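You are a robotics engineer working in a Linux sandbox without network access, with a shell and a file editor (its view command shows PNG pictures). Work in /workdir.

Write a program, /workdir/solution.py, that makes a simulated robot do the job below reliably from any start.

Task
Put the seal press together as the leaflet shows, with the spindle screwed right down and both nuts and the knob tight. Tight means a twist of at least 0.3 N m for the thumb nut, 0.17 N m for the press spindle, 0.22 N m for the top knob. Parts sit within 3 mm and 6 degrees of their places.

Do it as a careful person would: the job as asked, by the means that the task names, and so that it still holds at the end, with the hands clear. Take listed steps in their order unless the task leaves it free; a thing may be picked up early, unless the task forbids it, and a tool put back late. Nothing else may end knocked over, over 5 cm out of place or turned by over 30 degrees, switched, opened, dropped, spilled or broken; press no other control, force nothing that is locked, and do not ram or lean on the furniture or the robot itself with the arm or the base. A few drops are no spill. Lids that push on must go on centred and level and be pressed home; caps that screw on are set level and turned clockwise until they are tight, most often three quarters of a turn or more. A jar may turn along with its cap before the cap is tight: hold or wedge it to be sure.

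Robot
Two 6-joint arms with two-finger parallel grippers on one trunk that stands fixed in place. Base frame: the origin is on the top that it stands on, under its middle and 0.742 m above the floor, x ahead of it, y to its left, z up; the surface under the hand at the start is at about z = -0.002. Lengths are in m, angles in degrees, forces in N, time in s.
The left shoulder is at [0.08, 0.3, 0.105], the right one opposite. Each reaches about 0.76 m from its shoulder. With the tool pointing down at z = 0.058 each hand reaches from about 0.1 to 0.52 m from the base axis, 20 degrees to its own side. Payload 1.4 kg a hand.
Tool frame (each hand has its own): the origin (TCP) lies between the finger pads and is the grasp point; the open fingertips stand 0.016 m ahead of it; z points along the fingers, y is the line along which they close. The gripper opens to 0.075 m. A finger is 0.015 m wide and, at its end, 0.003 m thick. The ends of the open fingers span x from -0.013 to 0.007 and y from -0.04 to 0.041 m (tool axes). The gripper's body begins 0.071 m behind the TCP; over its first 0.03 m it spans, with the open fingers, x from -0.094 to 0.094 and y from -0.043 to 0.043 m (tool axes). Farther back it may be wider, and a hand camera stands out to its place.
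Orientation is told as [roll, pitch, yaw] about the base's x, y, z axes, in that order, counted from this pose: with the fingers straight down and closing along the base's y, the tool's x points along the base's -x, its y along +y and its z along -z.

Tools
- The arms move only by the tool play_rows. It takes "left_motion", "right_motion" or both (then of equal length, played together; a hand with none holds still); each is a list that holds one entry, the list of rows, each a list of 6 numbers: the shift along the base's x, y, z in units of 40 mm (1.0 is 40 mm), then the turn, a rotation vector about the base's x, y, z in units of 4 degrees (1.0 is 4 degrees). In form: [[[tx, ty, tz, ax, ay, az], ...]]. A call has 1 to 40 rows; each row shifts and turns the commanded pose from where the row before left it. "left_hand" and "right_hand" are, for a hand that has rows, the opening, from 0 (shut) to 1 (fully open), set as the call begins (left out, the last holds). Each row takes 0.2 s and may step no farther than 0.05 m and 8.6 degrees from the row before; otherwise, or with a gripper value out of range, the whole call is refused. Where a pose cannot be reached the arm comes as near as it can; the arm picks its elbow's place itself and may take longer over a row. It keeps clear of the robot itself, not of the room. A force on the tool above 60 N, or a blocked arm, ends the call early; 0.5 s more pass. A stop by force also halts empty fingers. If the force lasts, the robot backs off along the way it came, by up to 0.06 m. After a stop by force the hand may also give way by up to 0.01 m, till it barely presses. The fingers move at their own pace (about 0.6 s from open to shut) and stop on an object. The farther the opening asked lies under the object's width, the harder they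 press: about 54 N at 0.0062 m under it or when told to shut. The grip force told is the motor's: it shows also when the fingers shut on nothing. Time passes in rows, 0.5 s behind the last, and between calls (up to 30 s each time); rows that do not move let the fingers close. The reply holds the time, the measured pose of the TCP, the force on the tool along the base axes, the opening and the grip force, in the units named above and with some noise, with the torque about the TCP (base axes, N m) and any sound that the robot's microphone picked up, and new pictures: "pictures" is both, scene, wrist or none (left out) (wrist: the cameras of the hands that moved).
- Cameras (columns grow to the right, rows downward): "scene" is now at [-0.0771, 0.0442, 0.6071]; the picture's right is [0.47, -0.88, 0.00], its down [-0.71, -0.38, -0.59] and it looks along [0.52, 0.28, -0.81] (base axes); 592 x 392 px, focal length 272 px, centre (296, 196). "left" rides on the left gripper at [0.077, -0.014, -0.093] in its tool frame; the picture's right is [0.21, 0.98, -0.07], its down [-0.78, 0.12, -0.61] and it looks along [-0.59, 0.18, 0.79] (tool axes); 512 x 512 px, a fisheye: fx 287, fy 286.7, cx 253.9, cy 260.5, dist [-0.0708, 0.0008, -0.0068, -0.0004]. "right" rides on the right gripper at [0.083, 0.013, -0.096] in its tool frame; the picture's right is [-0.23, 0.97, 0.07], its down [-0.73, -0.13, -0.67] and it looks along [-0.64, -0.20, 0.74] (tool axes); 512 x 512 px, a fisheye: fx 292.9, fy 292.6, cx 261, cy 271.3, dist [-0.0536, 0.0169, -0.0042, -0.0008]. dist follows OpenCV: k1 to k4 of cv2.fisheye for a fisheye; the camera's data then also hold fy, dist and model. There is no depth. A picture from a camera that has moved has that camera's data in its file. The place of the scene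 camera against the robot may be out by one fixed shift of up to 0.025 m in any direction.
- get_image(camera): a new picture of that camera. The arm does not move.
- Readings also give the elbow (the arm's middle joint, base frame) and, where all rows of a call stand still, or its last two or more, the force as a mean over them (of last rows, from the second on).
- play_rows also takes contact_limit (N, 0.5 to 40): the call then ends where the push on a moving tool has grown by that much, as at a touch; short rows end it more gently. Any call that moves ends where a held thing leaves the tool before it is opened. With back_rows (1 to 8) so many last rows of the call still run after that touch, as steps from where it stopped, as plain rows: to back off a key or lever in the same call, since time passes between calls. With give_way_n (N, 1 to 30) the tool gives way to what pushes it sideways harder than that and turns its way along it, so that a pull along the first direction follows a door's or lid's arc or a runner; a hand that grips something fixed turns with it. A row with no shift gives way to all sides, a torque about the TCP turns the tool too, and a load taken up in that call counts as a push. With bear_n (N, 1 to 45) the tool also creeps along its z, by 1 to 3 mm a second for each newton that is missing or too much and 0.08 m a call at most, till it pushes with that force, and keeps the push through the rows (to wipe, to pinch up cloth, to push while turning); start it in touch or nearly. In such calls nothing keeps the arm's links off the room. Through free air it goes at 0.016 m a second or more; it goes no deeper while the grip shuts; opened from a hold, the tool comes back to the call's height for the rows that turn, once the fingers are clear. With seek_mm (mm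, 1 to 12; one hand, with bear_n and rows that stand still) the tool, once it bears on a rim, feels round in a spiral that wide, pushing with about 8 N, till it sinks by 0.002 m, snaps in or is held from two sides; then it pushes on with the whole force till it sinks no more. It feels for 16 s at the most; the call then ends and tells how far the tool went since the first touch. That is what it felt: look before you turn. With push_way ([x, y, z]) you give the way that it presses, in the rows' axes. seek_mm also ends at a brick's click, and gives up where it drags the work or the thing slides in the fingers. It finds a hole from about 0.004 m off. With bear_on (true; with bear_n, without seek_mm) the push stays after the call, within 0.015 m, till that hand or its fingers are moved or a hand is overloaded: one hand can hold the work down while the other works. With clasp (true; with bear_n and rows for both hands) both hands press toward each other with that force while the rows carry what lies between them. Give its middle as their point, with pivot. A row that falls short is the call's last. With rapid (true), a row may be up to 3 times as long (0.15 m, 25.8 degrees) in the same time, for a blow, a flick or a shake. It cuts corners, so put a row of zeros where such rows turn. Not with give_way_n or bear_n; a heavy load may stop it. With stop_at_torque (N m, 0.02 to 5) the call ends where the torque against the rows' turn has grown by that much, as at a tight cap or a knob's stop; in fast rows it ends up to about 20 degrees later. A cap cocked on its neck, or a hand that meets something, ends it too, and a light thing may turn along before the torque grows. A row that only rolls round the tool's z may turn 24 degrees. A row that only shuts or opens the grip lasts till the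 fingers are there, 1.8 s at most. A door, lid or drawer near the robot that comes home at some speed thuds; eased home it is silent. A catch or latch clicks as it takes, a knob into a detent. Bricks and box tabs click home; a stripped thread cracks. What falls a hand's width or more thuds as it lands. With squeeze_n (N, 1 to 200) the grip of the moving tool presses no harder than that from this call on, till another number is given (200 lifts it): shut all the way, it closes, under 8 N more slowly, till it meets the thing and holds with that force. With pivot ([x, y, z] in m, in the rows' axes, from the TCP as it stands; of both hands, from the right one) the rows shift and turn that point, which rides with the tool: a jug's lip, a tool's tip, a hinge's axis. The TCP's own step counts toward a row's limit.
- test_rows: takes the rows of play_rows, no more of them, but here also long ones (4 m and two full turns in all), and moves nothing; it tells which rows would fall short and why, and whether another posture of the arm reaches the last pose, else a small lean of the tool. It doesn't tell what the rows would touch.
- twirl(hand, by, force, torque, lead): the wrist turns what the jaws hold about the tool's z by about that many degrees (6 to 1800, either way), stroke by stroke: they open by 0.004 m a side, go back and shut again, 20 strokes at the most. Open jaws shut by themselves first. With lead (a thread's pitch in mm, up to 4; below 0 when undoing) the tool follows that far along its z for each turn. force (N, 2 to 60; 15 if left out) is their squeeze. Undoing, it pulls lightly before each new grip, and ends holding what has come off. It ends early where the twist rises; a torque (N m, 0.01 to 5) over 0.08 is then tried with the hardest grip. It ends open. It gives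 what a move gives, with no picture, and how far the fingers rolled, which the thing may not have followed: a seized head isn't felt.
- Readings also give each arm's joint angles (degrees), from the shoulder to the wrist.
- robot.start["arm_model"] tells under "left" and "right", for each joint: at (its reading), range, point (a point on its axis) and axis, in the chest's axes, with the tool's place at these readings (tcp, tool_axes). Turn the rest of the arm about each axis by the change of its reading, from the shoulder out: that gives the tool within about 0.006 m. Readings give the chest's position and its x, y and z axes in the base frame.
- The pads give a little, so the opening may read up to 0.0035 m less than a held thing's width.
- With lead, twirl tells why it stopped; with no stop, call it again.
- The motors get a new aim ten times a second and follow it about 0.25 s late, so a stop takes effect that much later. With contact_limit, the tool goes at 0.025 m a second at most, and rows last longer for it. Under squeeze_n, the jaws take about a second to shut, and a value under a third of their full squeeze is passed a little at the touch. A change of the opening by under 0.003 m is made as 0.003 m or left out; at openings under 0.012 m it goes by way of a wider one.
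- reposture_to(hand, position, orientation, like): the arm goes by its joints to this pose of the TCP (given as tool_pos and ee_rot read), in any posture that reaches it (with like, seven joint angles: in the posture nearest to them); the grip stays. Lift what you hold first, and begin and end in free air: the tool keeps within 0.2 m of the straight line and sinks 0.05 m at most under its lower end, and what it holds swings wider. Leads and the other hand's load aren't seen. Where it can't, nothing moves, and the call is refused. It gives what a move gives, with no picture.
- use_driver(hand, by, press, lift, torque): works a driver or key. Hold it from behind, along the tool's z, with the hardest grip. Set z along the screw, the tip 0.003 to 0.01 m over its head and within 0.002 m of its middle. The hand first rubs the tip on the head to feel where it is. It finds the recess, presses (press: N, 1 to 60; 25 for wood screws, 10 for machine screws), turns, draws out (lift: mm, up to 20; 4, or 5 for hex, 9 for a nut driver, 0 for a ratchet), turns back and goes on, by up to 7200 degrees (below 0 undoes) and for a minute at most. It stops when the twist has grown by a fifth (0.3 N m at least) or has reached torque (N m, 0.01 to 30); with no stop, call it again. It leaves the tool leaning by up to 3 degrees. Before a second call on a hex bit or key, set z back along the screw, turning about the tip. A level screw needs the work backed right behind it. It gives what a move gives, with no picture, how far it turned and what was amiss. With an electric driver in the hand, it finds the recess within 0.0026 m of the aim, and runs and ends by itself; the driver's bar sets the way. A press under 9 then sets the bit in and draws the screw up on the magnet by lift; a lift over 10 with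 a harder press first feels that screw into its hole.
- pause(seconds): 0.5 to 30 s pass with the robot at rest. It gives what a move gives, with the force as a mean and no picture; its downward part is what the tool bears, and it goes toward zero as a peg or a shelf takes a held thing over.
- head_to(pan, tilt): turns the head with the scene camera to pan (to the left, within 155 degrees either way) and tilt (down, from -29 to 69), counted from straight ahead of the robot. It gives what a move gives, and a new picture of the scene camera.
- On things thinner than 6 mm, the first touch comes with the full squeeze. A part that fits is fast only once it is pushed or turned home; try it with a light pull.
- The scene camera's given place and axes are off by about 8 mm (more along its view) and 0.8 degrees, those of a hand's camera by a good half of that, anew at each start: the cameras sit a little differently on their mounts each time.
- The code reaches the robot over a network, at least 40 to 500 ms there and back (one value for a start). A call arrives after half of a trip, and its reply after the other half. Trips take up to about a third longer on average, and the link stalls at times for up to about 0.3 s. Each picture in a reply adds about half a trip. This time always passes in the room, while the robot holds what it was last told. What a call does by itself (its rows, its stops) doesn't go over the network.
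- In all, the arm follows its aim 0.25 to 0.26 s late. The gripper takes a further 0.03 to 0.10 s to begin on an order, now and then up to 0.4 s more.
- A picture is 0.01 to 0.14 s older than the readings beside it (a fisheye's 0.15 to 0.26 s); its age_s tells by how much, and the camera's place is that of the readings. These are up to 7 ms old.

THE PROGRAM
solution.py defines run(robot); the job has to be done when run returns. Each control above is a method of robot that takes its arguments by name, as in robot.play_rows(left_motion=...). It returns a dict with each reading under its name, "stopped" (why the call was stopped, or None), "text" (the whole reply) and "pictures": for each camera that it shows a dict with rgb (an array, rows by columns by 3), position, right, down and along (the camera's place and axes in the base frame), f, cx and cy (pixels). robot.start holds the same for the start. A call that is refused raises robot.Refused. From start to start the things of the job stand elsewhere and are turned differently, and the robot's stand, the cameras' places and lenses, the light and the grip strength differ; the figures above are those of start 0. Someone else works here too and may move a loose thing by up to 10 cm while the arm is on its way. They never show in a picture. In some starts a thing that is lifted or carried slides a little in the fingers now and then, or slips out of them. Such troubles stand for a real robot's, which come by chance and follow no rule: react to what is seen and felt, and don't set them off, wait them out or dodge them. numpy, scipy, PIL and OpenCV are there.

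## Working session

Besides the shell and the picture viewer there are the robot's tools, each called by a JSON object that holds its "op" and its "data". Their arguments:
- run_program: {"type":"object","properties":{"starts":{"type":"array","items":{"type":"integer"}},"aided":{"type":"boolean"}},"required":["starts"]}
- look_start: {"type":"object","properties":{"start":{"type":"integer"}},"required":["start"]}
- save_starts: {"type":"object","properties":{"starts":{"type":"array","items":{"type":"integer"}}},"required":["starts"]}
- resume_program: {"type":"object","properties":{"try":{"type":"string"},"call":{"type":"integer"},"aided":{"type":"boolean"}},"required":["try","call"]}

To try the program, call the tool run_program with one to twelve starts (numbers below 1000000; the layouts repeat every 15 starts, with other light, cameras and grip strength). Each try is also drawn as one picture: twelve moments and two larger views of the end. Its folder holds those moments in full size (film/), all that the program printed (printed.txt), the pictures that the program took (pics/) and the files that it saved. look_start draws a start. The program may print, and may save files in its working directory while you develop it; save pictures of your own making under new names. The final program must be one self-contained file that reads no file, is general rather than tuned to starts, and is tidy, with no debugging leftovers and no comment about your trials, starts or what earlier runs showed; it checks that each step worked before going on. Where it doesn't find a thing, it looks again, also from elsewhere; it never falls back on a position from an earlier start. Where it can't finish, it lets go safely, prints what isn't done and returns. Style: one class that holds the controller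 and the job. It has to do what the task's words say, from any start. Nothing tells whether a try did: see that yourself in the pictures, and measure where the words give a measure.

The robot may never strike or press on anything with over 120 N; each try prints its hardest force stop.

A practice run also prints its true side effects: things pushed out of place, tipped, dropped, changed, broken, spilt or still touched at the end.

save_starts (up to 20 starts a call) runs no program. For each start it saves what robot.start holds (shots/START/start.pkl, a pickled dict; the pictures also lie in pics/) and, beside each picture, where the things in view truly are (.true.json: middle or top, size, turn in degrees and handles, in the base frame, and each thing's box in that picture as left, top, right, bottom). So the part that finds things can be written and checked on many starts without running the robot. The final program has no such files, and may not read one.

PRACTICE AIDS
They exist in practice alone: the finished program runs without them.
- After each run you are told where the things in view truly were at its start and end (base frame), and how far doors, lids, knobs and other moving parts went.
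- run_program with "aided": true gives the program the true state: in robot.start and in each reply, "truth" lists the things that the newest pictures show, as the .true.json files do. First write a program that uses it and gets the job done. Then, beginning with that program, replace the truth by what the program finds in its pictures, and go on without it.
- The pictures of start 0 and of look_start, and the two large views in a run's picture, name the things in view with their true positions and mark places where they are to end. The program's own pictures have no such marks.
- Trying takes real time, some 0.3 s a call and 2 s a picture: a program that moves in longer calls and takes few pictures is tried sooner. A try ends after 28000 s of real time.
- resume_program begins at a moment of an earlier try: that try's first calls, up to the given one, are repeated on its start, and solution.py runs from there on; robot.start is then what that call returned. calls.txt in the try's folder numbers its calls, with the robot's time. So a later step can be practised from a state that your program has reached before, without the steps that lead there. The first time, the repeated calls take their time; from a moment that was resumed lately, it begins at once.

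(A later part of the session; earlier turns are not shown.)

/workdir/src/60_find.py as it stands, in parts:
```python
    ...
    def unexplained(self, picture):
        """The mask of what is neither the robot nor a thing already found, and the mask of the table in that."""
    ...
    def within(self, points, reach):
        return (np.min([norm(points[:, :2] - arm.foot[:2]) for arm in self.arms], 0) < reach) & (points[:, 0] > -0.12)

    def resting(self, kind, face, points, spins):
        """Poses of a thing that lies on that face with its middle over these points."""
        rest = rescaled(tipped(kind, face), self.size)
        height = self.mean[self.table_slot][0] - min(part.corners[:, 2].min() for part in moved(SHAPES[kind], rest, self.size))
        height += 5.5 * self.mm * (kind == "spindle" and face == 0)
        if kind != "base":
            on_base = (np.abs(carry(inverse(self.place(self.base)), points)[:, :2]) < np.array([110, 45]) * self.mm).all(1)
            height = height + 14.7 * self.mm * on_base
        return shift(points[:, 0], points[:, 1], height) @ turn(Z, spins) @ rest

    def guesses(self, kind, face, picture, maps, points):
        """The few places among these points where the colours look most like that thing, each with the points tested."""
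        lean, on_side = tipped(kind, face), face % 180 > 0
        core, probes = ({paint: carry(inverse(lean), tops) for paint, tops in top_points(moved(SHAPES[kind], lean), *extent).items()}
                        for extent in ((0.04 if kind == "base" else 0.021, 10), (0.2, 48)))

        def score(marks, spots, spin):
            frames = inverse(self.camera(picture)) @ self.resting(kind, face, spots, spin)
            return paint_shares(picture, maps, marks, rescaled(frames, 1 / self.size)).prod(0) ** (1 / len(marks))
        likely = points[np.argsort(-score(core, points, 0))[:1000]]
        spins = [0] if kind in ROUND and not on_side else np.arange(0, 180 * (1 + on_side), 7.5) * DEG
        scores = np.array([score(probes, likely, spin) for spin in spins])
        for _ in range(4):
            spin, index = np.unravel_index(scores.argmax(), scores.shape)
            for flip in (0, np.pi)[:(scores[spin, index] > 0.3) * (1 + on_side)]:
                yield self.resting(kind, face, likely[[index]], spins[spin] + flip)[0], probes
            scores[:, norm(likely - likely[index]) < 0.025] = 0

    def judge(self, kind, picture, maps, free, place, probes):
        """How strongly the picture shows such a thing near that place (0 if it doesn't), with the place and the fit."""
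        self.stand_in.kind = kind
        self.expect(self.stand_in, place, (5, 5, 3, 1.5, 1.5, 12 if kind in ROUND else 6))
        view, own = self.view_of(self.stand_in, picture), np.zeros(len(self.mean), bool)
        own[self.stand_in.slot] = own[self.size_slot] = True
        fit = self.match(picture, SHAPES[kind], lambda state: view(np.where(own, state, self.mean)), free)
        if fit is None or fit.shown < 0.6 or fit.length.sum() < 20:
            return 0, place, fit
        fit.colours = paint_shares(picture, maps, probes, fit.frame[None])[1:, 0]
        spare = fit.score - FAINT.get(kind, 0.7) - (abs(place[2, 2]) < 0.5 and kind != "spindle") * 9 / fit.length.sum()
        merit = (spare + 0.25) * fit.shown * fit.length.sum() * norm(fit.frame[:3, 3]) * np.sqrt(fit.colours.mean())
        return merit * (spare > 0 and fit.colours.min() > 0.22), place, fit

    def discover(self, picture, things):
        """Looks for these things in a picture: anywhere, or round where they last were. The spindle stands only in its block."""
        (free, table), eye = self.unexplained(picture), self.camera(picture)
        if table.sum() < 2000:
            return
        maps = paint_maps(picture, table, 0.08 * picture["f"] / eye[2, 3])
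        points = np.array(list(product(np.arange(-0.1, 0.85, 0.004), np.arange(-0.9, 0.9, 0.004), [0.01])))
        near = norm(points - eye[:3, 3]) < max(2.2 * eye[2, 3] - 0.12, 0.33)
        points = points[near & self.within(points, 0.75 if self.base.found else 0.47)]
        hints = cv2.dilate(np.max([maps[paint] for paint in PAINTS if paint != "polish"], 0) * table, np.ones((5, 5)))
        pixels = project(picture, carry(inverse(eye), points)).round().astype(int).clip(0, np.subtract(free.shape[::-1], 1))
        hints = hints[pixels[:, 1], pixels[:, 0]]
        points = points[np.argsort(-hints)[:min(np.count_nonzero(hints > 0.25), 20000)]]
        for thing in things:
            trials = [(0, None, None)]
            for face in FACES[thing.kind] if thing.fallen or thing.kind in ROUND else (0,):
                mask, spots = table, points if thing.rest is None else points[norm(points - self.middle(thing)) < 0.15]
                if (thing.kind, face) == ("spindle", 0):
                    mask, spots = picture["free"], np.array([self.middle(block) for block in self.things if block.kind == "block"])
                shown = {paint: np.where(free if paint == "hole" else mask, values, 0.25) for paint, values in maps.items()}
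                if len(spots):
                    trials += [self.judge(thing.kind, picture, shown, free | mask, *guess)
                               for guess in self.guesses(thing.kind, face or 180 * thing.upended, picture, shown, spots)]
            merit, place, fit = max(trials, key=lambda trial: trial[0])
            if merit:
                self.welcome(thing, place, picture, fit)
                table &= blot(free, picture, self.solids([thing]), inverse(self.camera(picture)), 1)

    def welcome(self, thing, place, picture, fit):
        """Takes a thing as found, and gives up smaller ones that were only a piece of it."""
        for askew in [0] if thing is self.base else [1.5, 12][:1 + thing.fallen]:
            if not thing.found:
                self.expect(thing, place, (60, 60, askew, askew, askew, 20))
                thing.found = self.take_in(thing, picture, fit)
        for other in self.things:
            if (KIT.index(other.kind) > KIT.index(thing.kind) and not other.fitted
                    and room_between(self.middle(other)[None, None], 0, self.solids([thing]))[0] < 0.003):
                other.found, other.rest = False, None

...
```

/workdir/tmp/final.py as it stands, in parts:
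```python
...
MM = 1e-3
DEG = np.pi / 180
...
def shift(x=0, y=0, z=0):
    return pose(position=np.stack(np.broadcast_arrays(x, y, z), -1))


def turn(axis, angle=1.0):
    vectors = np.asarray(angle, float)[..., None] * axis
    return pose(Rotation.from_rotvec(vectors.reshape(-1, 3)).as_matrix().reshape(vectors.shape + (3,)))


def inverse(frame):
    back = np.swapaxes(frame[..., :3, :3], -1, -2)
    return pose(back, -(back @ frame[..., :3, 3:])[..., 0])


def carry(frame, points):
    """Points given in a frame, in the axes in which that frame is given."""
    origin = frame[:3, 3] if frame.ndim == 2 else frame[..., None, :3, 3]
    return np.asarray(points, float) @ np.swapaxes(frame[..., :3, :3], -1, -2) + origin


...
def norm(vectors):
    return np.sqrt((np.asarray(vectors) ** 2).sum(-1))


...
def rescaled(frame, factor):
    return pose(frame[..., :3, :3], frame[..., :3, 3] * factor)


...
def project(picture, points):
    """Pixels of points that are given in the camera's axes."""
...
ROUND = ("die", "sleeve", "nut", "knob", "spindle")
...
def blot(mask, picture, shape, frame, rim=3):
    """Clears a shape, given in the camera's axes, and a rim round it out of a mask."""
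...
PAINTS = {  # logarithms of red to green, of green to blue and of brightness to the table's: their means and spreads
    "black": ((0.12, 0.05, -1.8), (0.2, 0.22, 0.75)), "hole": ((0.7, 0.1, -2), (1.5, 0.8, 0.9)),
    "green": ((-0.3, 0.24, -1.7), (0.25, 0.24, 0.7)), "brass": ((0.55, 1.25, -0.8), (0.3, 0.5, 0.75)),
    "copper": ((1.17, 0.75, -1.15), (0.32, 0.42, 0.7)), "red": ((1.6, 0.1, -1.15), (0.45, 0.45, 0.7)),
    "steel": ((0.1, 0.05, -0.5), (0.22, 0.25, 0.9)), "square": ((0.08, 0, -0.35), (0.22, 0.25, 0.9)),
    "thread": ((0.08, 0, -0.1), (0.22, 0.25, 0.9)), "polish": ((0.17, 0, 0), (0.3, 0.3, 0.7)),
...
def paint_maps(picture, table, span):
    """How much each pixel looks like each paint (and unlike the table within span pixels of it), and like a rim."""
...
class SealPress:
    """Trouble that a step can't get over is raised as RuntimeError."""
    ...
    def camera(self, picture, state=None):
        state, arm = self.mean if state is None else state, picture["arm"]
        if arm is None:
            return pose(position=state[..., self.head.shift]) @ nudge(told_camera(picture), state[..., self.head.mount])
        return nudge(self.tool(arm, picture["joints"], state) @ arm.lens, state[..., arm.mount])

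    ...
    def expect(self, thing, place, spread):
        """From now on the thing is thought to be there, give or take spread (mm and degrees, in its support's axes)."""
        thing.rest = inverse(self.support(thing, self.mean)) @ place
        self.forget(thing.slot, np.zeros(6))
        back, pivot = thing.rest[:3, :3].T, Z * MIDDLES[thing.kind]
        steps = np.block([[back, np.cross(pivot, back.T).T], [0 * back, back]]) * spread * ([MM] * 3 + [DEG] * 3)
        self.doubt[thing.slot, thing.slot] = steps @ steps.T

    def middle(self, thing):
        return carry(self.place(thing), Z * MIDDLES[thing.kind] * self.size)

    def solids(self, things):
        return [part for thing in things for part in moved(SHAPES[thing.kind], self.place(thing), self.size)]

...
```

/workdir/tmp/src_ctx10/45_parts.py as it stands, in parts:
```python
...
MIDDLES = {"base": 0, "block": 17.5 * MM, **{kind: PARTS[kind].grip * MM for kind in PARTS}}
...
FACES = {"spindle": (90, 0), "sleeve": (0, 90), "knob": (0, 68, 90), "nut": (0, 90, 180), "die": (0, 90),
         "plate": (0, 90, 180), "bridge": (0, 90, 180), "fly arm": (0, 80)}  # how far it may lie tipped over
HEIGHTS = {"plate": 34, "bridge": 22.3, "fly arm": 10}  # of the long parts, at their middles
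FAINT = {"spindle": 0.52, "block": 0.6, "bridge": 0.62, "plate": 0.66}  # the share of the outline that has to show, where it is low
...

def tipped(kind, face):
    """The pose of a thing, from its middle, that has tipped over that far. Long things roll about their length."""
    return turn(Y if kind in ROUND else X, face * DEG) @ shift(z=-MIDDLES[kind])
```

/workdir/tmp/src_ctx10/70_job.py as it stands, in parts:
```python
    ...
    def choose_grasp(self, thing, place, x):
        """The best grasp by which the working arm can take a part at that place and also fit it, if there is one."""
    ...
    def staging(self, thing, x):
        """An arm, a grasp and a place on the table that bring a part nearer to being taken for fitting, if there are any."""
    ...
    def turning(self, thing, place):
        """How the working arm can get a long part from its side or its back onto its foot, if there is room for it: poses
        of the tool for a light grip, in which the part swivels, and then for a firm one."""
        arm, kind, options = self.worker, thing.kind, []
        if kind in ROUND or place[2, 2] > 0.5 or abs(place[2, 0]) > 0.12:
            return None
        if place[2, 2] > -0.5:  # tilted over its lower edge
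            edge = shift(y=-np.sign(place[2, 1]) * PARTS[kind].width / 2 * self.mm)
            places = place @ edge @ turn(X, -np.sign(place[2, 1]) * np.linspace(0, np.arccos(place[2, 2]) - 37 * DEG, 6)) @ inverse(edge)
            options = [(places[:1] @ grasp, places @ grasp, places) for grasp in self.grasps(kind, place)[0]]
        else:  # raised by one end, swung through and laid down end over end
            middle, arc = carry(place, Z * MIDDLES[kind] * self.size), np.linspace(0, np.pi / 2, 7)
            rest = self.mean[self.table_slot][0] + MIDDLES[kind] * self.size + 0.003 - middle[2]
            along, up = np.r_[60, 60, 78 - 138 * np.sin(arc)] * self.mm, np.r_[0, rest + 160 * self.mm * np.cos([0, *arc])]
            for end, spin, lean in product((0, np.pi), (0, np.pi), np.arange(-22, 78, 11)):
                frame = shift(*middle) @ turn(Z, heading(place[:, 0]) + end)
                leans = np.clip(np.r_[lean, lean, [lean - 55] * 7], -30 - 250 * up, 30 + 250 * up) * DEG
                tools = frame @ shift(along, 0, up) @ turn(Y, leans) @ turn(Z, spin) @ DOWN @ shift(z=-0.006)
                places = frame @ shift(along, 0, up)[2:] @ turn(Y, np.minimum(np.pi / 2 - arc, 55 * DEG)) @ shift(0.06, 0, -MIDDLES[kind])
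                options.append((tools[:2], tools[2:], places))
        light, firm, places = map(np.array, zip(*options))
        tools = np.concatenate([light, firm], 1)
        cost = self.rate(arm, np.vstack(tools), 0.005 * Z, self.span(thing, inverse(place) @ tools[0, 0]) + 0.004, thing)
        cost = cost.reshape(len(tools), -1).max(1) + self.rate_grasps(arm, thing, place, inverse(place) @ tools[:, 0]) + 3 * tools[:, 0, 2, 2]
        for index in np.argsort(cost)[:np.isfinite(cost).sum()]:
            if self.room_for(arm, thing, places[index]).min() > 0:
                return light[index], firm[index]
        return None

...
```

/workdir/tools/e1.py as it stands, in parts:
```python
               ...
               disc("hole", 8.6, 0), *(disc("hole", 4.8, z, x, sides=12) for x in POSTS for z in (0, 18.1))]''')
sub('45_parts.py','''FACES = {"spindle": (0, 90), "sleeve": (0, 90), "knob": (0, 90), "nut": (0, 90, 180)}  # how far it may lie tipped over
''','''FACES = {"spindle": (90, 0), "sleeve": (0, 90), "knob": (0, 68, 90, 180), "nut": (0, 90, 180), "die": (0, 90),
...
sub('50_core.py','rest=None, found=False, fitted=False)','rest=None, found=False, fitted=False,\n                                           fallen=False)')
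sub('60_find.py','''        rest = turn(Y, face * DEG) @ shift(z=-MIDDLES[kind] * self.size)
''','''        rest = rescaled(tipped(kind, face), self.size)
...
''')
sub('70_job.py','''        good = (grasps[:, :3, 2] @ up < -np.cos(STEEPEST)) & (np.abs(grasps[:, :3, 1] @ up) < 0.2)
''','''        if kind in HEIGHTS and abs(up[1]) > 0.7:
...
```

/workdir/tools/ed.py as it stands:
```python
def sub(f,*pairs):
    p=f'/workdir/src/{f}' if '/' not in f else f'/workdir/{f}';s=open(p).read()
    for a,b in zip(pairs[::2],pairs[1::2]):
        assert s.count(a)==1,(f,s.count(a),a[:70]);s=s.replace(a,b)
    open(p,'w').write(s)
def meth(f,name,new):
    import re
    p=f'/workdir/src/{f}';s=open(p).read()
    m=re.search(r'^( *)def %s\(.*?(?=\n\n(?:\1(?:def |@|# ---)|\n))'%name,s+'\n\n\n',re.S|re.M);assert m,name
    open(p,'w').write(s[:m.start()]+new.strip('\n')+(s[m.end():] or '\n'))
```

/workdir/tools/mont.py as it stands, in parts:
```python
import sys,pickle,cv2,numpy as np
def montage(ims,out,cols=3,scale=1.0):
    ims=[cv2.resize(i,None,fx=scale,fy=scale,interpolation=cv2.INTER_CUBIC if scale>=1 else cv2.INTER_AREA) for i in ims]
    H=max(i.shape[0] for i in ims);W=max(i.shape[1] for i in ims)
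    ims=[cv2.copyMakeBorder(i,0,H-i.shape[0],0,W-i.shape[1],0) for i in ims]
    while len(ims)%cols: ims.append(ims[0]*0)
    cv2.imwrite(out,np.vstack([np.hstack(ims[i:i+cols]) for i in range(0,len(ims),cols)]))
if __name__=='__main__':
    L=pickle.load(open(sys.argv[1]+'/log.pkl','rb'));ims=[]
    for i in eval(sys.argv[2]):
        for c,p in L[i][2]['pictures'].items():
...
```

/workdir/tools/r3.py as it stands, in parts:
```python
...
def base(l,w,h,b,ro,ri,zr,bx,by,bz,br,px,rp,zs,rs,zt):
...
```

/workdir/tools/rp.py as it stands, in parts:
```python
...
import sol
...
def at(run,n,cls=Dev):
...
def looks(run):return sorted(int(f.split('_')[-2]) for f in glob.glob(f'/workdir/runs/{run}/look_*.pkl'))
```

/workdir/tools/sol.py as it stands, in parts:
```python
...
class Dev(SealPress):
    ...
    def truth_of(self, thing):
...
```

View /workdir/runs/028_start75/film.png

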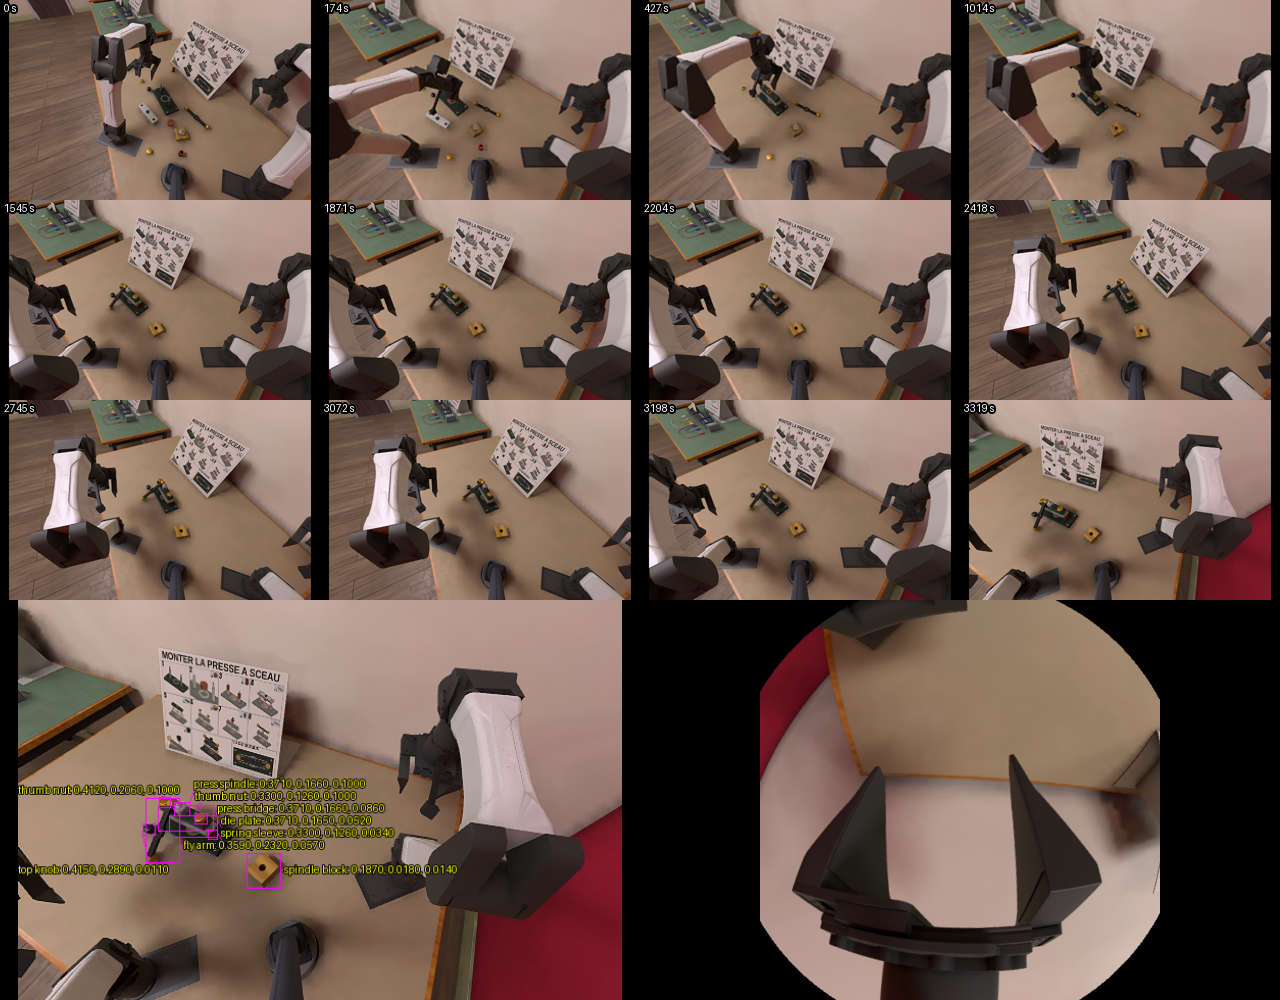

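```bash
cd /workdir/tools && sed -n 696,740p ../runs/028_start75/dev.txt | cut -c1-190; ls ../runs/028_start75/my | awk -F_ '$1>632 && $1<690' | tr '\n' ' '
```

```text
[631 1152s]   see fly arm held OK sc 0.94 sh 0.75 len 577 d 0.14 chi 1 [-0.6 0. 0.5 0.1 0. -0.] err [4. 0.8 2.] true [0.313 -0.036 0.04] yaw -122.0 tilt 1
[631 1152s]  < take None w 23.7 F [0.7 0.2 -5.5] M [-0.06 -0.01 0.04] tcp [317. -35.1 46.4] part [-197.3 -113.1 34.3] tilt [-0. -0.2] yaw 13.5 [0.313 -0.036 0.04] yaw -122.0 tilt 1
[631 1152s] < fetch [1. -0. 16.3] w 23.7 F [0.7 0.2 -5.5] M [-0.06 -0.01 0.04] tcp [317. -35.1 46.4] part [-197.3 -113.1 34.3] tilt [-0. -0.2] yaw 13.5 [0.313 -0.036 0.04] yaw -122.0 tilt 1
[631 1152s] > bring fly arm 0 [1. -0. 16.3]
[632 1160s]  STOPPED play_rows stopped in row 29 (left hand): the held thing left the tool; the commanded pose is now the measured one
[632 1160s] !!! TROUBLE the left arm stopped in row 29 (left hand): the held thing left the tool; the commanded pose is now the measured one @ step>bring>travel>glide
[638 1166s] === MARK recovered cpu 70 wall 1258
[638 1166s] > height_on_seat fly arm 0
[640 1168s]  see base OK sc 0.84 sh 1.00 len 475 d 0.28 chi 2 [-0.5 -0.8 -0.6 -0.1 -0.4 -0.2]
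[642 1173s]  see base OK sc 0.75 sh 1.00 len 632 d 0.29 chi 1 [-0.4 0.3 0.7 0. 0.2 -0.]
[644 1179s]  see base OK sc 0.89 sh 1.00 len 457 d 0.28 chi 1 [0.7 -0.3 0.1 -0.2 -0. -0.1]
[644 1179s] < height_on_seat None w 75.0 F [-3.4 2.3 -2.9] M [-0.05 0.04 0.02] tcp [371.2 165.7 173.3] [0.359 0.232 0.057] yaw -53.0 tilt 141
[646 1183s] see base OK sc 0.84 sh 1.00 len 625 d 0.27 chi 1 [0.5 -0.2 0.4 -0.6 0.1 0.]
[646 1183s] see bridge OK sc 0.78 sh 0.99 len 447 d 0.19 chi 2 [0.1 -0.2 0.1 -0.1 0.1 -0.2] err [1.9 1.2 -0.1] true [0.371 0.166 0.086] yaw -136.0 tilt 0
[646 1183s] see plate OK sc 0.84 sh 1.00 len 279 d 0.23 chi 1 [-0.2 0.3 0.3 0.1 -0. -0.1] err [2.1 1.3 -0.] true [0.371 0.165 0.052] yaw 44.0 tilt 0
[646 1183s] see sleeve no sc 0.99 sh 1.00 len 23 d 0.25 chi -1 [0.1 0.1 -0. 0. -0. 0.] err [2. 1.6 -0.1] true [0.412 0.206 0.034] yaw -175.0 tilt 0
[646 1183s] see sleeve no sc 0.97 sh 1.00 len 18 d 0.27 chi -1 [-0.2 -0. 0.1 0. 0. -0.] err [2.5 0.9 0.3] true [0.33 0.126 0.034] yaw -25.0 tilt 0
[646 1183s] see knob OK sc 0.77 sh 0.63 len 69 d 0.27 chi 0 [-0.1 -0.2 -0.1 0.1 -0. -0.1] err [1.1 1.7 -0.3] true [0.415 0.289 0.011] yaw 62.0 tilt 0
[646 1183s] see nut OK sc 0.74 sh 0.37 len 52 d 0.20 chi 0 [-0.1 0.1 -0.2 0.4 0. -0.] err [2.1 0.7 -1.1] true [0.33 0.126 0.1] yaw 176.0 tilt 0
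[646 1183s] see nut OK sc 0.82 sh 1.00 len 164 d 0.18 chi 0 [0.1 -0.4 -0.6 0.3 0.2 -0.2] err [1.9 1.5 -1.4] true [0.412 0.206 0.1] yaw 138.0 tilt 0
[646 1183s] see spindle OK sc 0.83 sh 1.00 len 294 d 0.20 chi 1 [-0.6 -0. -0.5 -0. 0.1 -0.] err [1.9 1. 0.1] true [0.371 0.166 0.1] yaw -106.0 tilt 0
[648 1187s] see base OK sc 0.86 sh 1.00 len 623 d 0.26 chi 0 [0. 0.6 0. -0. 0. 0.]
[648 1187s] see bridge OK sc 0.76 sh 1.00 len 484 d 0.19 chi 1 [0.3 0.1 0.2 -0. 0.2 -0.] err [1.9 1.2 -0.1] true [0.371 0.166 0.086] yaw -136.0 tilt 0
[648 1187s] see plate OK sc 0.85 sh 1.00 len 307 d 0.22 chi 0 [0. 0.1 0.3 -0. -0. 0.] err [2.1 1.3 -0.] true [0.371 0.165 0.052] yaw 44.0 tilt 0
[648 1187s] see sleeve no sc 0.08 sh 1.00 len 30 d 0.26 chi -1 [0.1 -0.3 0.2 -0.1 -0.1 0.] err [2. 1.6 -0.1] true [0.412 0.206 0.034] yaw -175.0 tilt 0
[648 1187s] see sleeve no sc 0.99 sh 1.00 len 30 d 0.24 chi -1 [0.2 0.1 -0. 0. -0. -0.] err [2.5 0.9 0.3] true [0.33 0.126 0.034] yaw -25.0 tilt 0
[648 1187s] see knob OK sc 0.87 sh 1.00 len 105 d 0.29 chi 0 [-0.2 -0.1 0.1 -0.2 0.5 0.2] err [1.1 1.6 -0.3] true [0.415 0.289 0.011] yaw 62.0 tilt 0
[648 1187s] see nut OK sc 0.90 sh 1.00 len 162 d 0.18 chi 1 [0.2 -0.5 -0.7 -0.1 -0.7 0.2] err [2.1 0.7 -1.1] true [0.33 0.126 0.1] yaw 176.0 tilt 0
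[648 1187s] see nut OK sc 0.85 sh 1.00 len 145 d 0.19 chi 0 [0.1 -0.2 -0.2 -0.2 0. 0.1] err [1.9 1.5 -1.4] true [0.412 0.206 0.1] yaw 138.0 tilt 0
[648 1187s] see spindle OK sc 0.85 sh 1.00 len 310 d 0.19 chi 1 [-0. -0.8 -0.4 -0.4 0.2 0.] err [2. 1.1 0.2] true [0.371 0.166 0.1] yaw -106.0 tilt 0
[650 1190s] see base OK sc 0.84 sh 1.00 len 629 d 0.27 chi 1 [0.1 -0.5 -0.4 -0.4 -0.1 -0.]
[650 1190s] see bridge OK sc 0.80 sh 1.00 len 497 d 0.19 chi 1 [-0.2 -0.1 0.1 0.1 -0.1 -0.] err [1.9 1.2 -0.1] true [0.371 0.166 0.086] yaw -136.0 tilt 0
[650 1190s] see plate OK sc 0.84 sh 1.00 len 304 d 0.23 chi 2 [-0.3 0.3 0.2 0. -0. -0.] err [2. 1.3 -0.] true [0.371 0.165 0.052] yaw 44.0 tilt 0
[650 1190s] see die no sc 0.80 sh 1.00 len 10 d 0.25 chi -1 [-0.2 0.4 0.2 -0.3 -0.1 -0.] err [2.8 1.2 0.3] true [0.371 0.166 0.021] yaw -49.0 tilt 0
[650 1190s] see knob OK sc 0.90 sh 1.00 len 95 d 0.33 chi 0 [-0.1 0. -0.1 0.3 -0. 0.7] err [1.1 1.6 -0.3] true [0.415 0.289 0.011] yaw 62.0 tilt 0
[650 1190s] see nut OK sc 0.92 sh 1.00 len 180 d 0.16 chi 2 [0.5 -0.7 -1.6 -0.1 0.1 0.1] err [2.1 0.7 -1.1] true [0.33 0.126 0.1] yaw 176.0 tilt 0
[650 1190s] see nut OK sc 0.68 sh 1.00 len 128 d 0.21 chi 0 [-0.3 0.1 0. -0.1 0.1 -0.1] err [1.9 1.5 -1.4] true [0.412 0.206 0.1] yaw 138.0 tilt 0
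[650 1190s] see spindle OK sc 0.71 sh 1.00 len 297 d 0.20 chi 1 [-0. 0.1 0. -0. -0.3 -0.] err [2. 1. 0.1] true [0.371 0.166 0.1] yaw -106.0 tilt 0
[652 1193s] see base OK sc 0.76 sh 1.00 len 670 d 0.31 chi 1 [-0.4 -0.2 1.1 -0.1 0.2 -0.1]
[652 1193s] see bridge OK sc 0.75 sh 1.00 len 321 d 0.23 chi 0 [-0.2 0.1 -0.3 -0.1 0.1 -0.1] err [1.9 1.2 -0.1] true [0.371 0.166 0.086] yaw -136.0 tilt 0
[652 1193s] see plate OK sc 0.89 sh 1.00 len 231 d 0.27 chi 0 [0.1 0.1 0.2 -0. -0. 0.1] err [2. 1.3 -0.] true [0.371 0.165 0.052] yaw 44.0 tilt 0
[652 1193s] see nut OK sc 0.68 sh 1.00 len 142 d 0.20 chi 0 [0.6 -0.4 -1.7 0.1 -0.9 0.1] err [2.1 0.7 -1.1] true [0.33 0.126 0.1] yaw 176.0 tilt 0
[652 1193s] see nut OK sc 0.62 sh 1.00 len 113 d 0.25 chi 1 [0. -0.4 -0.4 0.6 -0.3 0.2] err [2. 1.5 -1.5] true [0.412 0.206 0.1] yaw 138.0 tilt 0
[652 1193s] see spindle OK sc 0.79 sh 1.00 len 247 d 0.24 chi 1 [-0.1 0.1 -0. 0. -0.2 0.] err [2. 1. 0.1] true [0.371 0.166 0.1] yaw -106.0 tilt 0
[652 1193s] > fetch fly arm 0
640_left.png 642_left.png 644_left.png 646_left.png 648_left.png 650_left.png 652_left.png 654_left.png 656_left.png 658_scene.png 660_left.png 662_left.png 664_left.png 666_left.png 668_scene.png 670_left.png 672_left.png 674_left.png 676_left.png 678_scene.png 680_right.png 683_left.png 686_right.png 689_left.png 
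```

```bash
cd /workdir/tools && python3 show.py 028_start75 "[646,650,654,656,660,662]" 0.8 - 3 0; cat drops.py | head -30; python3 drops.py 2>&1 | tail -40 | cut -c1-200
```

```text
import glob,re,sys
for f in sorted(glob.glob('/workdir/runs/%s_start*/dev.txt'%sys.argv[1])):
    L=open(f).read().split('\n');step=''
    for i,l in enumerate(L):
        m=re.search('=== MARK (\w+)',l)
        if m and m[1]!='recovered':step=m[1]
        if 'STOPPED' in l and 'left the tool' in l:
            k=step.replace('flyarm','fly arm')
            nx=next((x for x in L[i:] if 'FOUND '+k in x),'')
            print(f.split('/')[-2],l.split(']')[0],step,re.search('row \d+',l)[0],'|',nx.split(']')[0],' '.join(nx.split()[5:9]),nx.split('true')[-1])
/workdir/tools/drops.py:5: SyntaxWarning: invalid escape sequence '\w'
  m=re.search('=== MARK (\w+)',l)
/workdir/tools/drops.py:10: SyntaxWarning: invalid escape sequence '\d'
  print(f.split('/')[-2],l.split(']')[0],step,re.search('row \d+',l)[0],'|',nx.split(']')[0],' '.join(nx.split()[5:9]),nx.split('true')[-1])
Traceback (most recent call last):
  File "/workdir/tools/drops.py", line 2, in <module>
    for f in sorted(glob.glob('/workdir/runs/%s_start*/dev.txt'%sys.argv[1])):
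                                                                ~~~~~~~~^^^
IndexError: list index out of range
```

View /workdir/tmp/a.png

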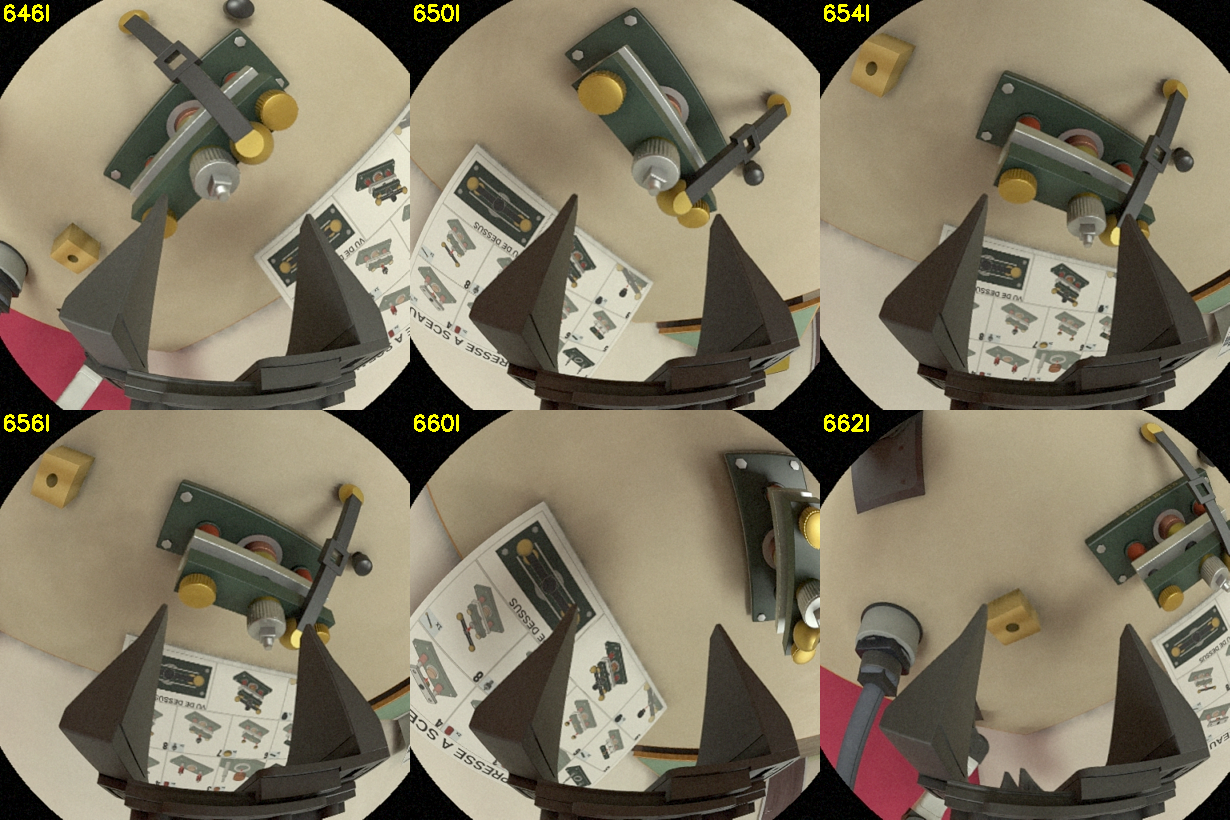

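```bash
cd /workdir/tools && python3 -W ignore drops.py '0[12]?' | cut -c1-170
```

```text
012_start5 [306 579s nut row 1 |   
012_start6 [374 687s nut row 16 |   
012_start8 [353 610s nut row 7 |   
018_start32 [118 181s sleeve row 6 | [122 186s face 0 sc 0.99  [0.116 0.067 0.008] yaw -25.0 tilt 0
018_start32 [452 776s spindle row 5 | [456 783s face 90 sc 0.59  [0.266 -0.333 0.006] yaw 164.0 tilt 90
018_start32 [617 1130s flyarm row 5 | [621 1137s True face 0 sc  [0.443 -0.257 0.004] yaw -97.0 tilt 0
018_start33 [417 753s spindle row 1 |   
018_start33 [470 902s spindle row 2 |   
018_start42 [306 472s nut row 5 | [310 477s face 0 sc 0.94 [310 477s]   FOUND nut True face 0 sc 0.94 col 0.68 len 110 chi 1 [85. 62. 10.]
018_start42 [905 1574s nut row 4 | [910 1580s face 0 sc 0.99  [0.286 -0.056 0.004] yaw 76.0 tilt 180
018_start42 [2109 3741s nut row 17 |   
019_start35 [255 368s nut row 1 | [259 373s face 180 sc 0.97  [0.446 -0.131 0.002] yaw -63.0 tilt 180
019_start35 [300 460s nut row 8 | [304 466s face 90 sc 0.79  [0.374 -0.395 0.008] yaw 167.0 tilt 94
019_start42 [189 253s plate row 6 |   
019_start43 [169 259s plate row 7 | [173 265s face 0 sc 0.91  [0.403 -0.141 0.02] yaw -82.0 tilt 17
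020_start42 [184 628s plate row 6 | [192 636s face 180 sc 0.92  [0.145 0.007 0.013] yaw -116.0 tilt 180
021_start42 [63 405s plate row 3 | [65 407s face 180 sc 0.94  [0.203 0.083 0.013] yaw -124.0 tilt 180
021_start42 [83 453s plate row 2 | [85 457s face 0 sc 0.97  [0.213 0.106 0.013] yaw 52.0 tilt 0
023_start42 [14 525s  row 5 | [22 533s face 0 sc 0.93  [0.178 -0.081 0.007] yaw -148.0 tilt 0
027_start53 [329 565s nut row 8 | [339 578s face 0 sc 0.79  [0.312 -0.4 0.003] yaw -46.0 tilt 94
027_start53 [578 1076s flyarm row 4 | [593 1100s True face 0 sc  [0.622 -0.175 0.003] yaw 136.0 tilt 0
027_start53 [608 1138s flyarm row 8 | [624 1162s True face 0 sc  [0.484 -0.217 0.003] yaw 133.0 tilt 0
027_start62 [334 660s nut row 6 | [342 671s face 180 sc 0.98 [342 671s]   FOUND nut True face 180 sc 0.98 col 0.76 len 141 chi 2 [296. -473. 0.]
027_start62 [453 879s nut row 13 | [461 889s face 180 sc 0.99 [461 889s]   FOUND nut True face 180 sc 0.99 col 0.74 len 175 chi 2 [212. 0. 1.]
027_start62 [476 923s nut row 5 | [484 934s face 0 sc 0.98  [0.193 0.08 -0.001] yaw 79.0 tilt 0
028_start70 [62 109s sleeve row 5 | [70 118s face 90 sc 0.84  [0.299 0.449 0.007] yaw -59.0 tilt 90
028_start70 [283 405s nut row 5 | [291 413s face 180 sc 0.94  [0.205 0.146 0.004] yaw 100.0 tilt 180
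028_start70 [338 502s nut row 1 | [346 510s face 0 sc 0.97  [0.13 0.001 0.004] yaw 107.0 tilt 180
028_start70 [793 1331s flyarm row 4 | [809 1354s True face 0 sc  [0.203 -0.1 0.009] yaw 62.0 tilt 0
028_start72 [244 423s nut row 4 | [252 434s face 0 sc 0.93  [0.262 -0.367 0.004] yaw 73.0 tilt 0
028_start75 [632 1160s flyarm row 29 |   
028_start76 [330 586s nut row 1 | [338 597s face 0 sc 0.98  [0.496 -0.354 0.008] yaw -41.0 tilt 0
028_start76 [573 1113s flyarm row 4 | [589 1136s True face 0 sc  [0.327 -0.283 0.013] yaw -75.0 tilt 0
```

```bash
cd /workdir/tools && python3 - <<'E'
from ed import *
sub('45_parts.py', '''def tipped(kind, face):
    """The pose of a thing, from its middle, that has tipped over that far. Long things roll about their length."""
    return turn(Y if kind in ROUND else X, face * DEG) @ shift(z=-MIDDLES[kind])''',
'''def tipped(kind, face, slope=0):
    """The pose of a thing, from its middle, that has tipped over that far. Long things roll about their length, and slope
    where they lean on something."""
    return turn(Y, slope * DEG) @ turn(Y if kind in ROUND else X, face * DEG) @ shift(z=-MIDDLES[kind])''',
'"fly arm": (0, 80)}', '"fly arm": (0, 80, 180)}')
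sub('60_find.py', 'def resting(self, kind, face, points, spins):', 'def resting(self, kind, face, points, spins, slope=0):',
'rest = rescaled(tipped(kind, face), self.size)', 'rest = rescaled(tipped(kind, face, slope), self.size)',
'def guesses(self, kind, face, picture, maps, points):', 'def guesses(self, kind, face, slope, picture, maps, points):',
'lean, on_side = tipped(kind, face), face % 180 > 0', 'lean, on_side = tipped(kind, face, slope), bool(face % 180 or slope)',
'self.resting(kind, face, spots, spin)', 'self.resting(kind, face, spots, spin, slope)',
'self.resting(kind, face, likely[[index]], spins[spin] + flip)[0]', 'self.resting(kind, face, likely[[index]], spins[spin] + flip, slope)[0]',
'''        self.expect(self.stand_in, place, (5, 5, 3, 1.5, 1.5, 12 if kind in ROUND else 6))
''','''        askew = 6 if kind in HEIGHTS and abs(place[2, 0]) > 0.1 else 1.5
        self.expect(self.stand_in, place, (5, 5, 1.5 + askew, askew, askew, 12 if kind in ROUND else 6))
''')
meth('60_find.py','discover','''    def discover(self, picture, things):
        """Looks for these things in a picture: anywhere, or round where they last were."""
        (free, table), eye = self.unexplained(picture), self.camera(picture)
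        if table.sum() < 2000:
            return
        maps = paint_maps(picture, table, 0.08 * picture["f"] / eye[2, 3])
        grid = np.array(list(product(np.arange(-0.1, 0.85, 0.004), np.arange(-0.9, 0.9, 0.004), [0.01])))
        near = norm(grid - eye[:3, 3]) < max(2.2 * eye[2, 3] - 0.12, 0.33)
        grid = grid[near & self.within(grid, 0.75 if self.base.found else 0.47)]
        hints = cv2.dilate(np.max([maps[paint] for paint in PAINTS if paint != "polish"], 0) * table, np.ones((5, 5)))
        pixels = project(picture, carry(inverse(eye), grid)).round().astype(int).clip(0, np.subtract(free.shape[::-1], 1))
        hints = hints[pixels[:, 1], pixels[:, 0]]
        points = grid[np.argsort(-hints)[:min(np.count_nonzero(hints > 0.25), 20000)]]
        for thing in things:
            merit, place, fit = 0, None, None
            faces = FACES[thing.kind] if thing.fallen or thing.kind in ROUND else (0,)
            for slope, face in product(SLOPES if thing.fallen and thing.kind in HEIGHTS else (0,), faces):
                mask, spots = table, points if thing.rest is None else points[norm(points - self.middle(thing)) < 0.15]
                if (thing.kind, face) == ("spindle", 0):  # it stands only in its block
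                    mask, spots = picture["free"], np.array([self.middle(block) for block in self.things if block.kind == "block"])
                elif slope:  # it leans on the press, if it lies nowhere flat
                    mask, spots = picture["free"], grid[norm(grid - self.middle(self.base)) < 0.16]
                shown = {paint: np.where(free if paint == "hole" else mask, values, 0.25) for paint, values in maps.items()}
                for guess in self.guesses(thing.kind, face or 180 * thing.upended, slope, picture, shown, spots) if len(spots) else ():
                    trial = self.judge(thing.kind, picture, shown, free | mask, *guess)
                    if trial[0] > merit:
                        merit, place, fit = trial
            if merit:
                self.welcome(thing, place, picture, fit)
                table &= blot(free, picture, self.solids([thing]), inverse(self.camera(picture)), 1)
''')
sub('45_parts.py', 'HEIGHTS = {', 'SLOPES = (0, 20, -30, 40)\nHEIGHTS = {')
E
cd .. && ./build.sh && cd tools && cat > ln.py <<'E'
from rp import *
run=sys.argv[1];kind=sys.argv[2]
class T(Dev):
    def say(self,*a):pass
    def judge(self,kind,picture,*a):
        m,place,fit=SealPress.judge(self,kind,picture,*a)
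        if fit is not None and hasattr(fit,'colours'):
            P=self.camera(picture)@rescaled(fit.frame,self.size)
            self.c.append((m,fit.score,fit.colours.min(),fit.shown,fit.length.sum(),place,P))
        return m,place,fit
f=lambda P:f"{(P[:3,3]/MM).round()} tilt {np.arccos(P[2,2].clip(-1,1))/DEG:.0f} slope {np.arcsin(P[2,0])/DEG:.0f} roll {np.arcsin(P[2,1])/DEG:.0f}"
for n in looks(run):
    if not int(sys.argv[3])<=n<=int(sys.argv[4]):continue
    j,p=at(run,n,T);t=next(t for t in j.kit if t.kind==kind and not t.found);j.c=[];t0=time.time()
    SealPress.discover(j,p,[t])
    print(n,p['arm'] and p['arm'].hand,'found',t.found,t.found and f(j.place(t)),t.found and j.truth_of(t),f'{time.time()-t0:.1f}s')
    for c in sorted(j.c,key=lambda c:(-c[0],-c[1]))[:3]:print('     m%.1f sc%.2f col%.2f sh%.2f L%.0f'%c[:5],f(c[5]),'->',f(c[6]))
E
python3 ln.py 028_start75 "fly arm" 650 670
```

```text
654 left found True [355. 239.  68.] tilt 141 slope 38 roll -4 err [1.9 1.3 1.1] true [0.359, 0.232, 0.057] yaw -53.0 tilt 141 42.2s
     m24.8 sc0.76 col0.47 sh0.89 L516 [365. 239.  60.] tilt 150 slope 30 roll 0 -> [355. 239.  68.] tilt 141 slope 38 roll -4
     m24.5 sc0.76 col0.51 sh0.89 L513 [374. 238.  49.] tilt 160 slope -20 roll 0 -> [355. 239.  68.] tilt 141 slope -38 roll 5
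     m24.4 sc0.77 col0.46 sh0.89 L516 [349. 240.  70.] tilt 140 slope -40 roll 0 -> [355. 239.  68.] tilt 141 slope -38 roll 4
656 left found True [355. 239.  68.] tilt 142 slope 38 roll -4 err [1.9 1.4 1.2] true [0.359, 0.232, 0.057] yaw -53.0 tilt 141 43.5s
     m25.9 sc0.77 col0.48 sh0.92 L505 [365. 239.  60.] tilt 150 slope 30 roll 0 -> [355. 239.  68.] tilt 141 slope 38 roll -5
     m25.3 sc0.76 col0.51 sh0.92 L504 [374. 238.  49.] tilt 160 slope -20 roll 0 -> [355. 239.  68.] tilt 141 slope -38 roll 5
     m25.2 sc0.77 col0.46 sh0.92 L505 [349. 240.  70.] tilt 140 slope -40 roll 0 -> [355. 239.  68.] tilt 141 slope -38 roll 4
658 None found True [375. 245.  48.] tilt 160 slope -20 roll -0 err [ 19.2  10.3 -20.1] true [0.359, 0.232, 0.057] yaw -53.0 tilt 141 5.6s
     m47.8 sc0.89 col0.67 sh1.00 L152 [374. 245.  49.] tilt 160 slope -20 roll 0 -> [380. 248.  40.] tilt 152 slope -28 roll -1
     m46.8 sc0.92 col0.64 sh1.00 L145 [361. 238.  60.] tilt 150 slope 30 roll 0 -> [363. 242.  59.] tilt 144 slope 36 roll 0
     m46.4 sc0.92 col0.67 sh1.00 L146 [348. 240.  70.] tilt 140 slope -40 roll 0 -> [354. 238.  69.] tilt 142 slope -38 roll -1
660 left found False False False 45.0s
     m0.0 sc0.64 col0.18 sh0.85 L192 [434. 212.  62.] tilt 81 slope 30 roll 59 -> [439. 227.  63.] tilt 93 slope 37 roll 53
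     m0.0 sc0.61 col0.16 sh1.00 L154 [423. 212.  83.] tilt 140 slope -40 roll 0 -> [423. 213.  88.] tilt 136 slope -43 roll -5
     m0.0 sc0.58 col0.20 sh0.99 L164 [405. 192.  66.] tilt 40 slope -40 roll 0 -> [414. 202.  73.] tilt 43 slope -43 roll 5
662 left found True [354. 239.  69.] tilt 140 slope -40 roll 1 err [0.1 1.1 2.3] true [0.359, 0.232, 0.057] yaw -53.0 tilt 141 36.9s
     m18.1 sc0.74 col0.36 sh0.83 L435 [341. 232.  70.] tilt 140 slope -40 roll 0 -> [357. 239.  66.] tilt 142 slope -38 roll 4
     m17.9 sc0.73 col0.41 sh0.83 L427 [354. 235.  60.] tilt 150 slope 30 roll 0 -> [353. 244.  62.] tilt 133 slope 46 roll -5
     m16.3 sc0.73 col0.33 sh0.82 L423 [370. 241.  49.] tilt 81 slope 30 roll 59 -> [365. 238.  60.] tilt 74 slope 43 roll 43
664 left found False False False 40.1s
     m0.0 sc0.69 col0.19 sh0.89 L290 [415. 142.  28.] tilt 20 slope -20 roll 0 -> [415. 143.  -3.] tilt 20 slope -2 roll 20
     m0.0 sc0.67 col0.22 sh0.81 L293 [381. 171.  41.] tilt 20 slope -20 roll 0 -> [371. 161.  33.] tilt 35 slope -26 roll -22
     m0.0 sc0.62 col0.45 sh0.74 L378 [333. 232.  70.] tilt 140 slope -40 roll 0 -> [348. 246.  63.] tilt 127 slope -52 roll 5
666 left found True [431. 244.  55.] tilt 30 slope 30 roll 0 err [75.6 17.1  8.2] true [0.359, 0.232, 0.057] yaw -53.0 tilt 141 39.3s
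     m4.1 sc0.74 col0.37 sh0.76 L73 [426. 237.  54.] tilt 30 slope 30 roll 0 -> [429. 238.  58.] tilt 30 slope 30 roll -0
     m0.0 sc0.75 col0.24 sh0.80 L76 [418. 244.  50.] tilt 81 slope -20 roll 68 -> [424. 250.  60.] tilt 83 slope -33 roll 56
     m0.0 sc0.69 col0.04 sh0.78 L89 [407. 200.  83.] tilt 140 slope -40 roll 0 -> [416. 210.  93.] tilt 144 slope -36 roll 1
668 None found True [364. 241.  60.] tilt 150 slope 30 roll 0 err [ 9.2  4.4 -7.9] true [0.359, 0.232, 0.057] yaw -53.0 tilt 141 5.4s
     m41.6 sc0.89 col0.63 sh1.00 L139 [361. 242.  60.] tilt 150 slope 30 roll 0 -> [363. 242.  59.] tilt 145 slope 35 roll -1
     m41.2 sc0.89 col0.64 sh1.00 L139 [348. 240.  70.] tilt 140 slope -40 roll 0 -> [353. 238.  71.] tilt 142 slope -38 roll -0
     m36.3 sc0.83 col0.64 sh1.00 L139 [374. 245.  49.] tilt 160 slope -20 roll 0 -> [380. 243.  46.] tilt 163 slope -16 roll -1
670 left found False False False 37.6s
     m0.0 sc0.66 col0.22 sh0.87 L355 [523. 132.  53.] tilt 40 slope -40 roll 0 -> [530. 134.  66.] tilt 28 slope -25 roll 12
     m0.0 sc0.59 col0.17 sh0.77 L334 [530. 115.  49.] tilt 81 slope 30 roll 59 -> [531. 114.  74.] tilt 77 slope 3 roll 76
     m0.0 sc0.54 col0.12 sh1.00 L253 [512.  89.  49.] tilt 160 slope -20 roll 0 -> [511.  76.  78.] tilt 160 slope -18 roll 9
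```

```bash
cd /workdir/tools && python3 - <<'E'
from ed import *
sub('45_parts.py', 'SLOPES = (0, 20, -30, 40)\n', '',
'''@ shift(z=-MIDDLES[kind])
''', '''@ shift(z=-MIDDLES[kind])


def slopes(kind, place):
    return kind in HEIGHTS and abs(place[2, 0]) > 0.12
''')
sub('60_find.py', 'product(SLOPES if thing.fallen', 'product((0, 30) if thing.fallen',
'askew = 6 if kind in HEIGHTS and abs(place[2, 0]) > 0.1 else 1.5', 'askew = 6 if is_leaning(kind, place) else 1.5',
'(abs(place[2, 2]) < 0.5 and kind != "spindle") * 9', '(abs(place[2, 2]) < 0.9 and kind != "spindle") * 9',
'for askew in [0] if thing is self.base else [1.5, 12][:1 + thing.fallen]:', 'for askew in [0] if thing is self.base else [1.5, 12][int(is_leaning(thing.kind, place)):1 + thing.fallen]:',
'elif slope:  # it leans on the press, if it lies nowhere flat', 'elif slope:  # it leans on the press')
sub('45_parts.py', 'def slopes(kind', 'def is_leaning(kind')
sub('70_job.py', 'place[2, 2] > 0.5 or abs(place[2, 0]) > 0.12:', 'place[2, 2] > 0.5 or is_leaning(kind, place):')
E
cd .. && ./build.sh && cd tools && python3 ln.py 028_start75 "fly arm" 650 658 | grep found; cat > ln2.py <<'E'
from rp import *
j,p=at('028_start75',654);t=next(t for t in j.kit if t.kind=='fly arm')
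SealPress.discover(j,p,[t])
print(j.choose_grasp(t,j.place(t),0),j.turning(t,j.place(t)))
t0=time.time();m=j.staging(t,0);print(time.time()-t0)
if m:print(m[0].hand,m[1],m[2],j.place(t)@m[1],sep='\n')
E
python3 ln2.py | grep -v "see cand"
```

```text
654 left found True [355. 239.  68.] tilt 141 slope -38 roll 4 err [1.9 1.3 1.1] true [0.359, 0.232, 0.057] yaw -53.0 tilt 141 18.6s
656 left found True [355. 239.  68.] tilt 142 slope -38 roll 4 err [1.9 1.4 1.2] true [0.359, 0.232, 0.057] yaw -53.0 tilt 141 18.4s
658 None found True [364. 242.  58.] tilt 146 slope -34 roll 1 err [ 9.7  5.4 -9.5] true [0.359, 0.232, 0.057] yaw -53.0 tilt 141 2.5s
[0 1197s] FOUND fly arm True face 150 sc 0.77 col 0.51 len 516 chi 1 [359. 235. 62.] err [1.9 1.3 1.1] true [0.359 0.232 0.057] yaw -53.0 tilt 141
None None
[0 1197s] > staging fly arm 0
[0 1197s] < staging (left,[-3.1 0. -4.],[372.9 417. 23.3]) w 75.0 F [-2.0 1.3 -1.3] M [-0.04 0.08 0.03] tcp [318.6 161.3 153.3] [0.359 0.232 0.057] yaw -53.0 tilt 141
0.6852028369903564
left
[[ 0.92  0.    0.38 -0.  ]
 [ 0.    1.    0.    0.  ]
 [-0.38  0.    0.92 -0.  ]
 [ 0.    0.    0.    1.  ]]
[[-0.   -1.   -0.    0.37]
 [-1.    0.    0.    0.42]
 [ 0.    0.   -1.    0.02]
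 [ 0.    0.    0.    1.  ]]
[[-0.61  0.76  0.23  0.36]
 [ 0.74  0.65 -0.16  0.24]
 [-0.27  0.07 -0.96  0.07]
 [ 0.    0.    0.    1.  ]]
```

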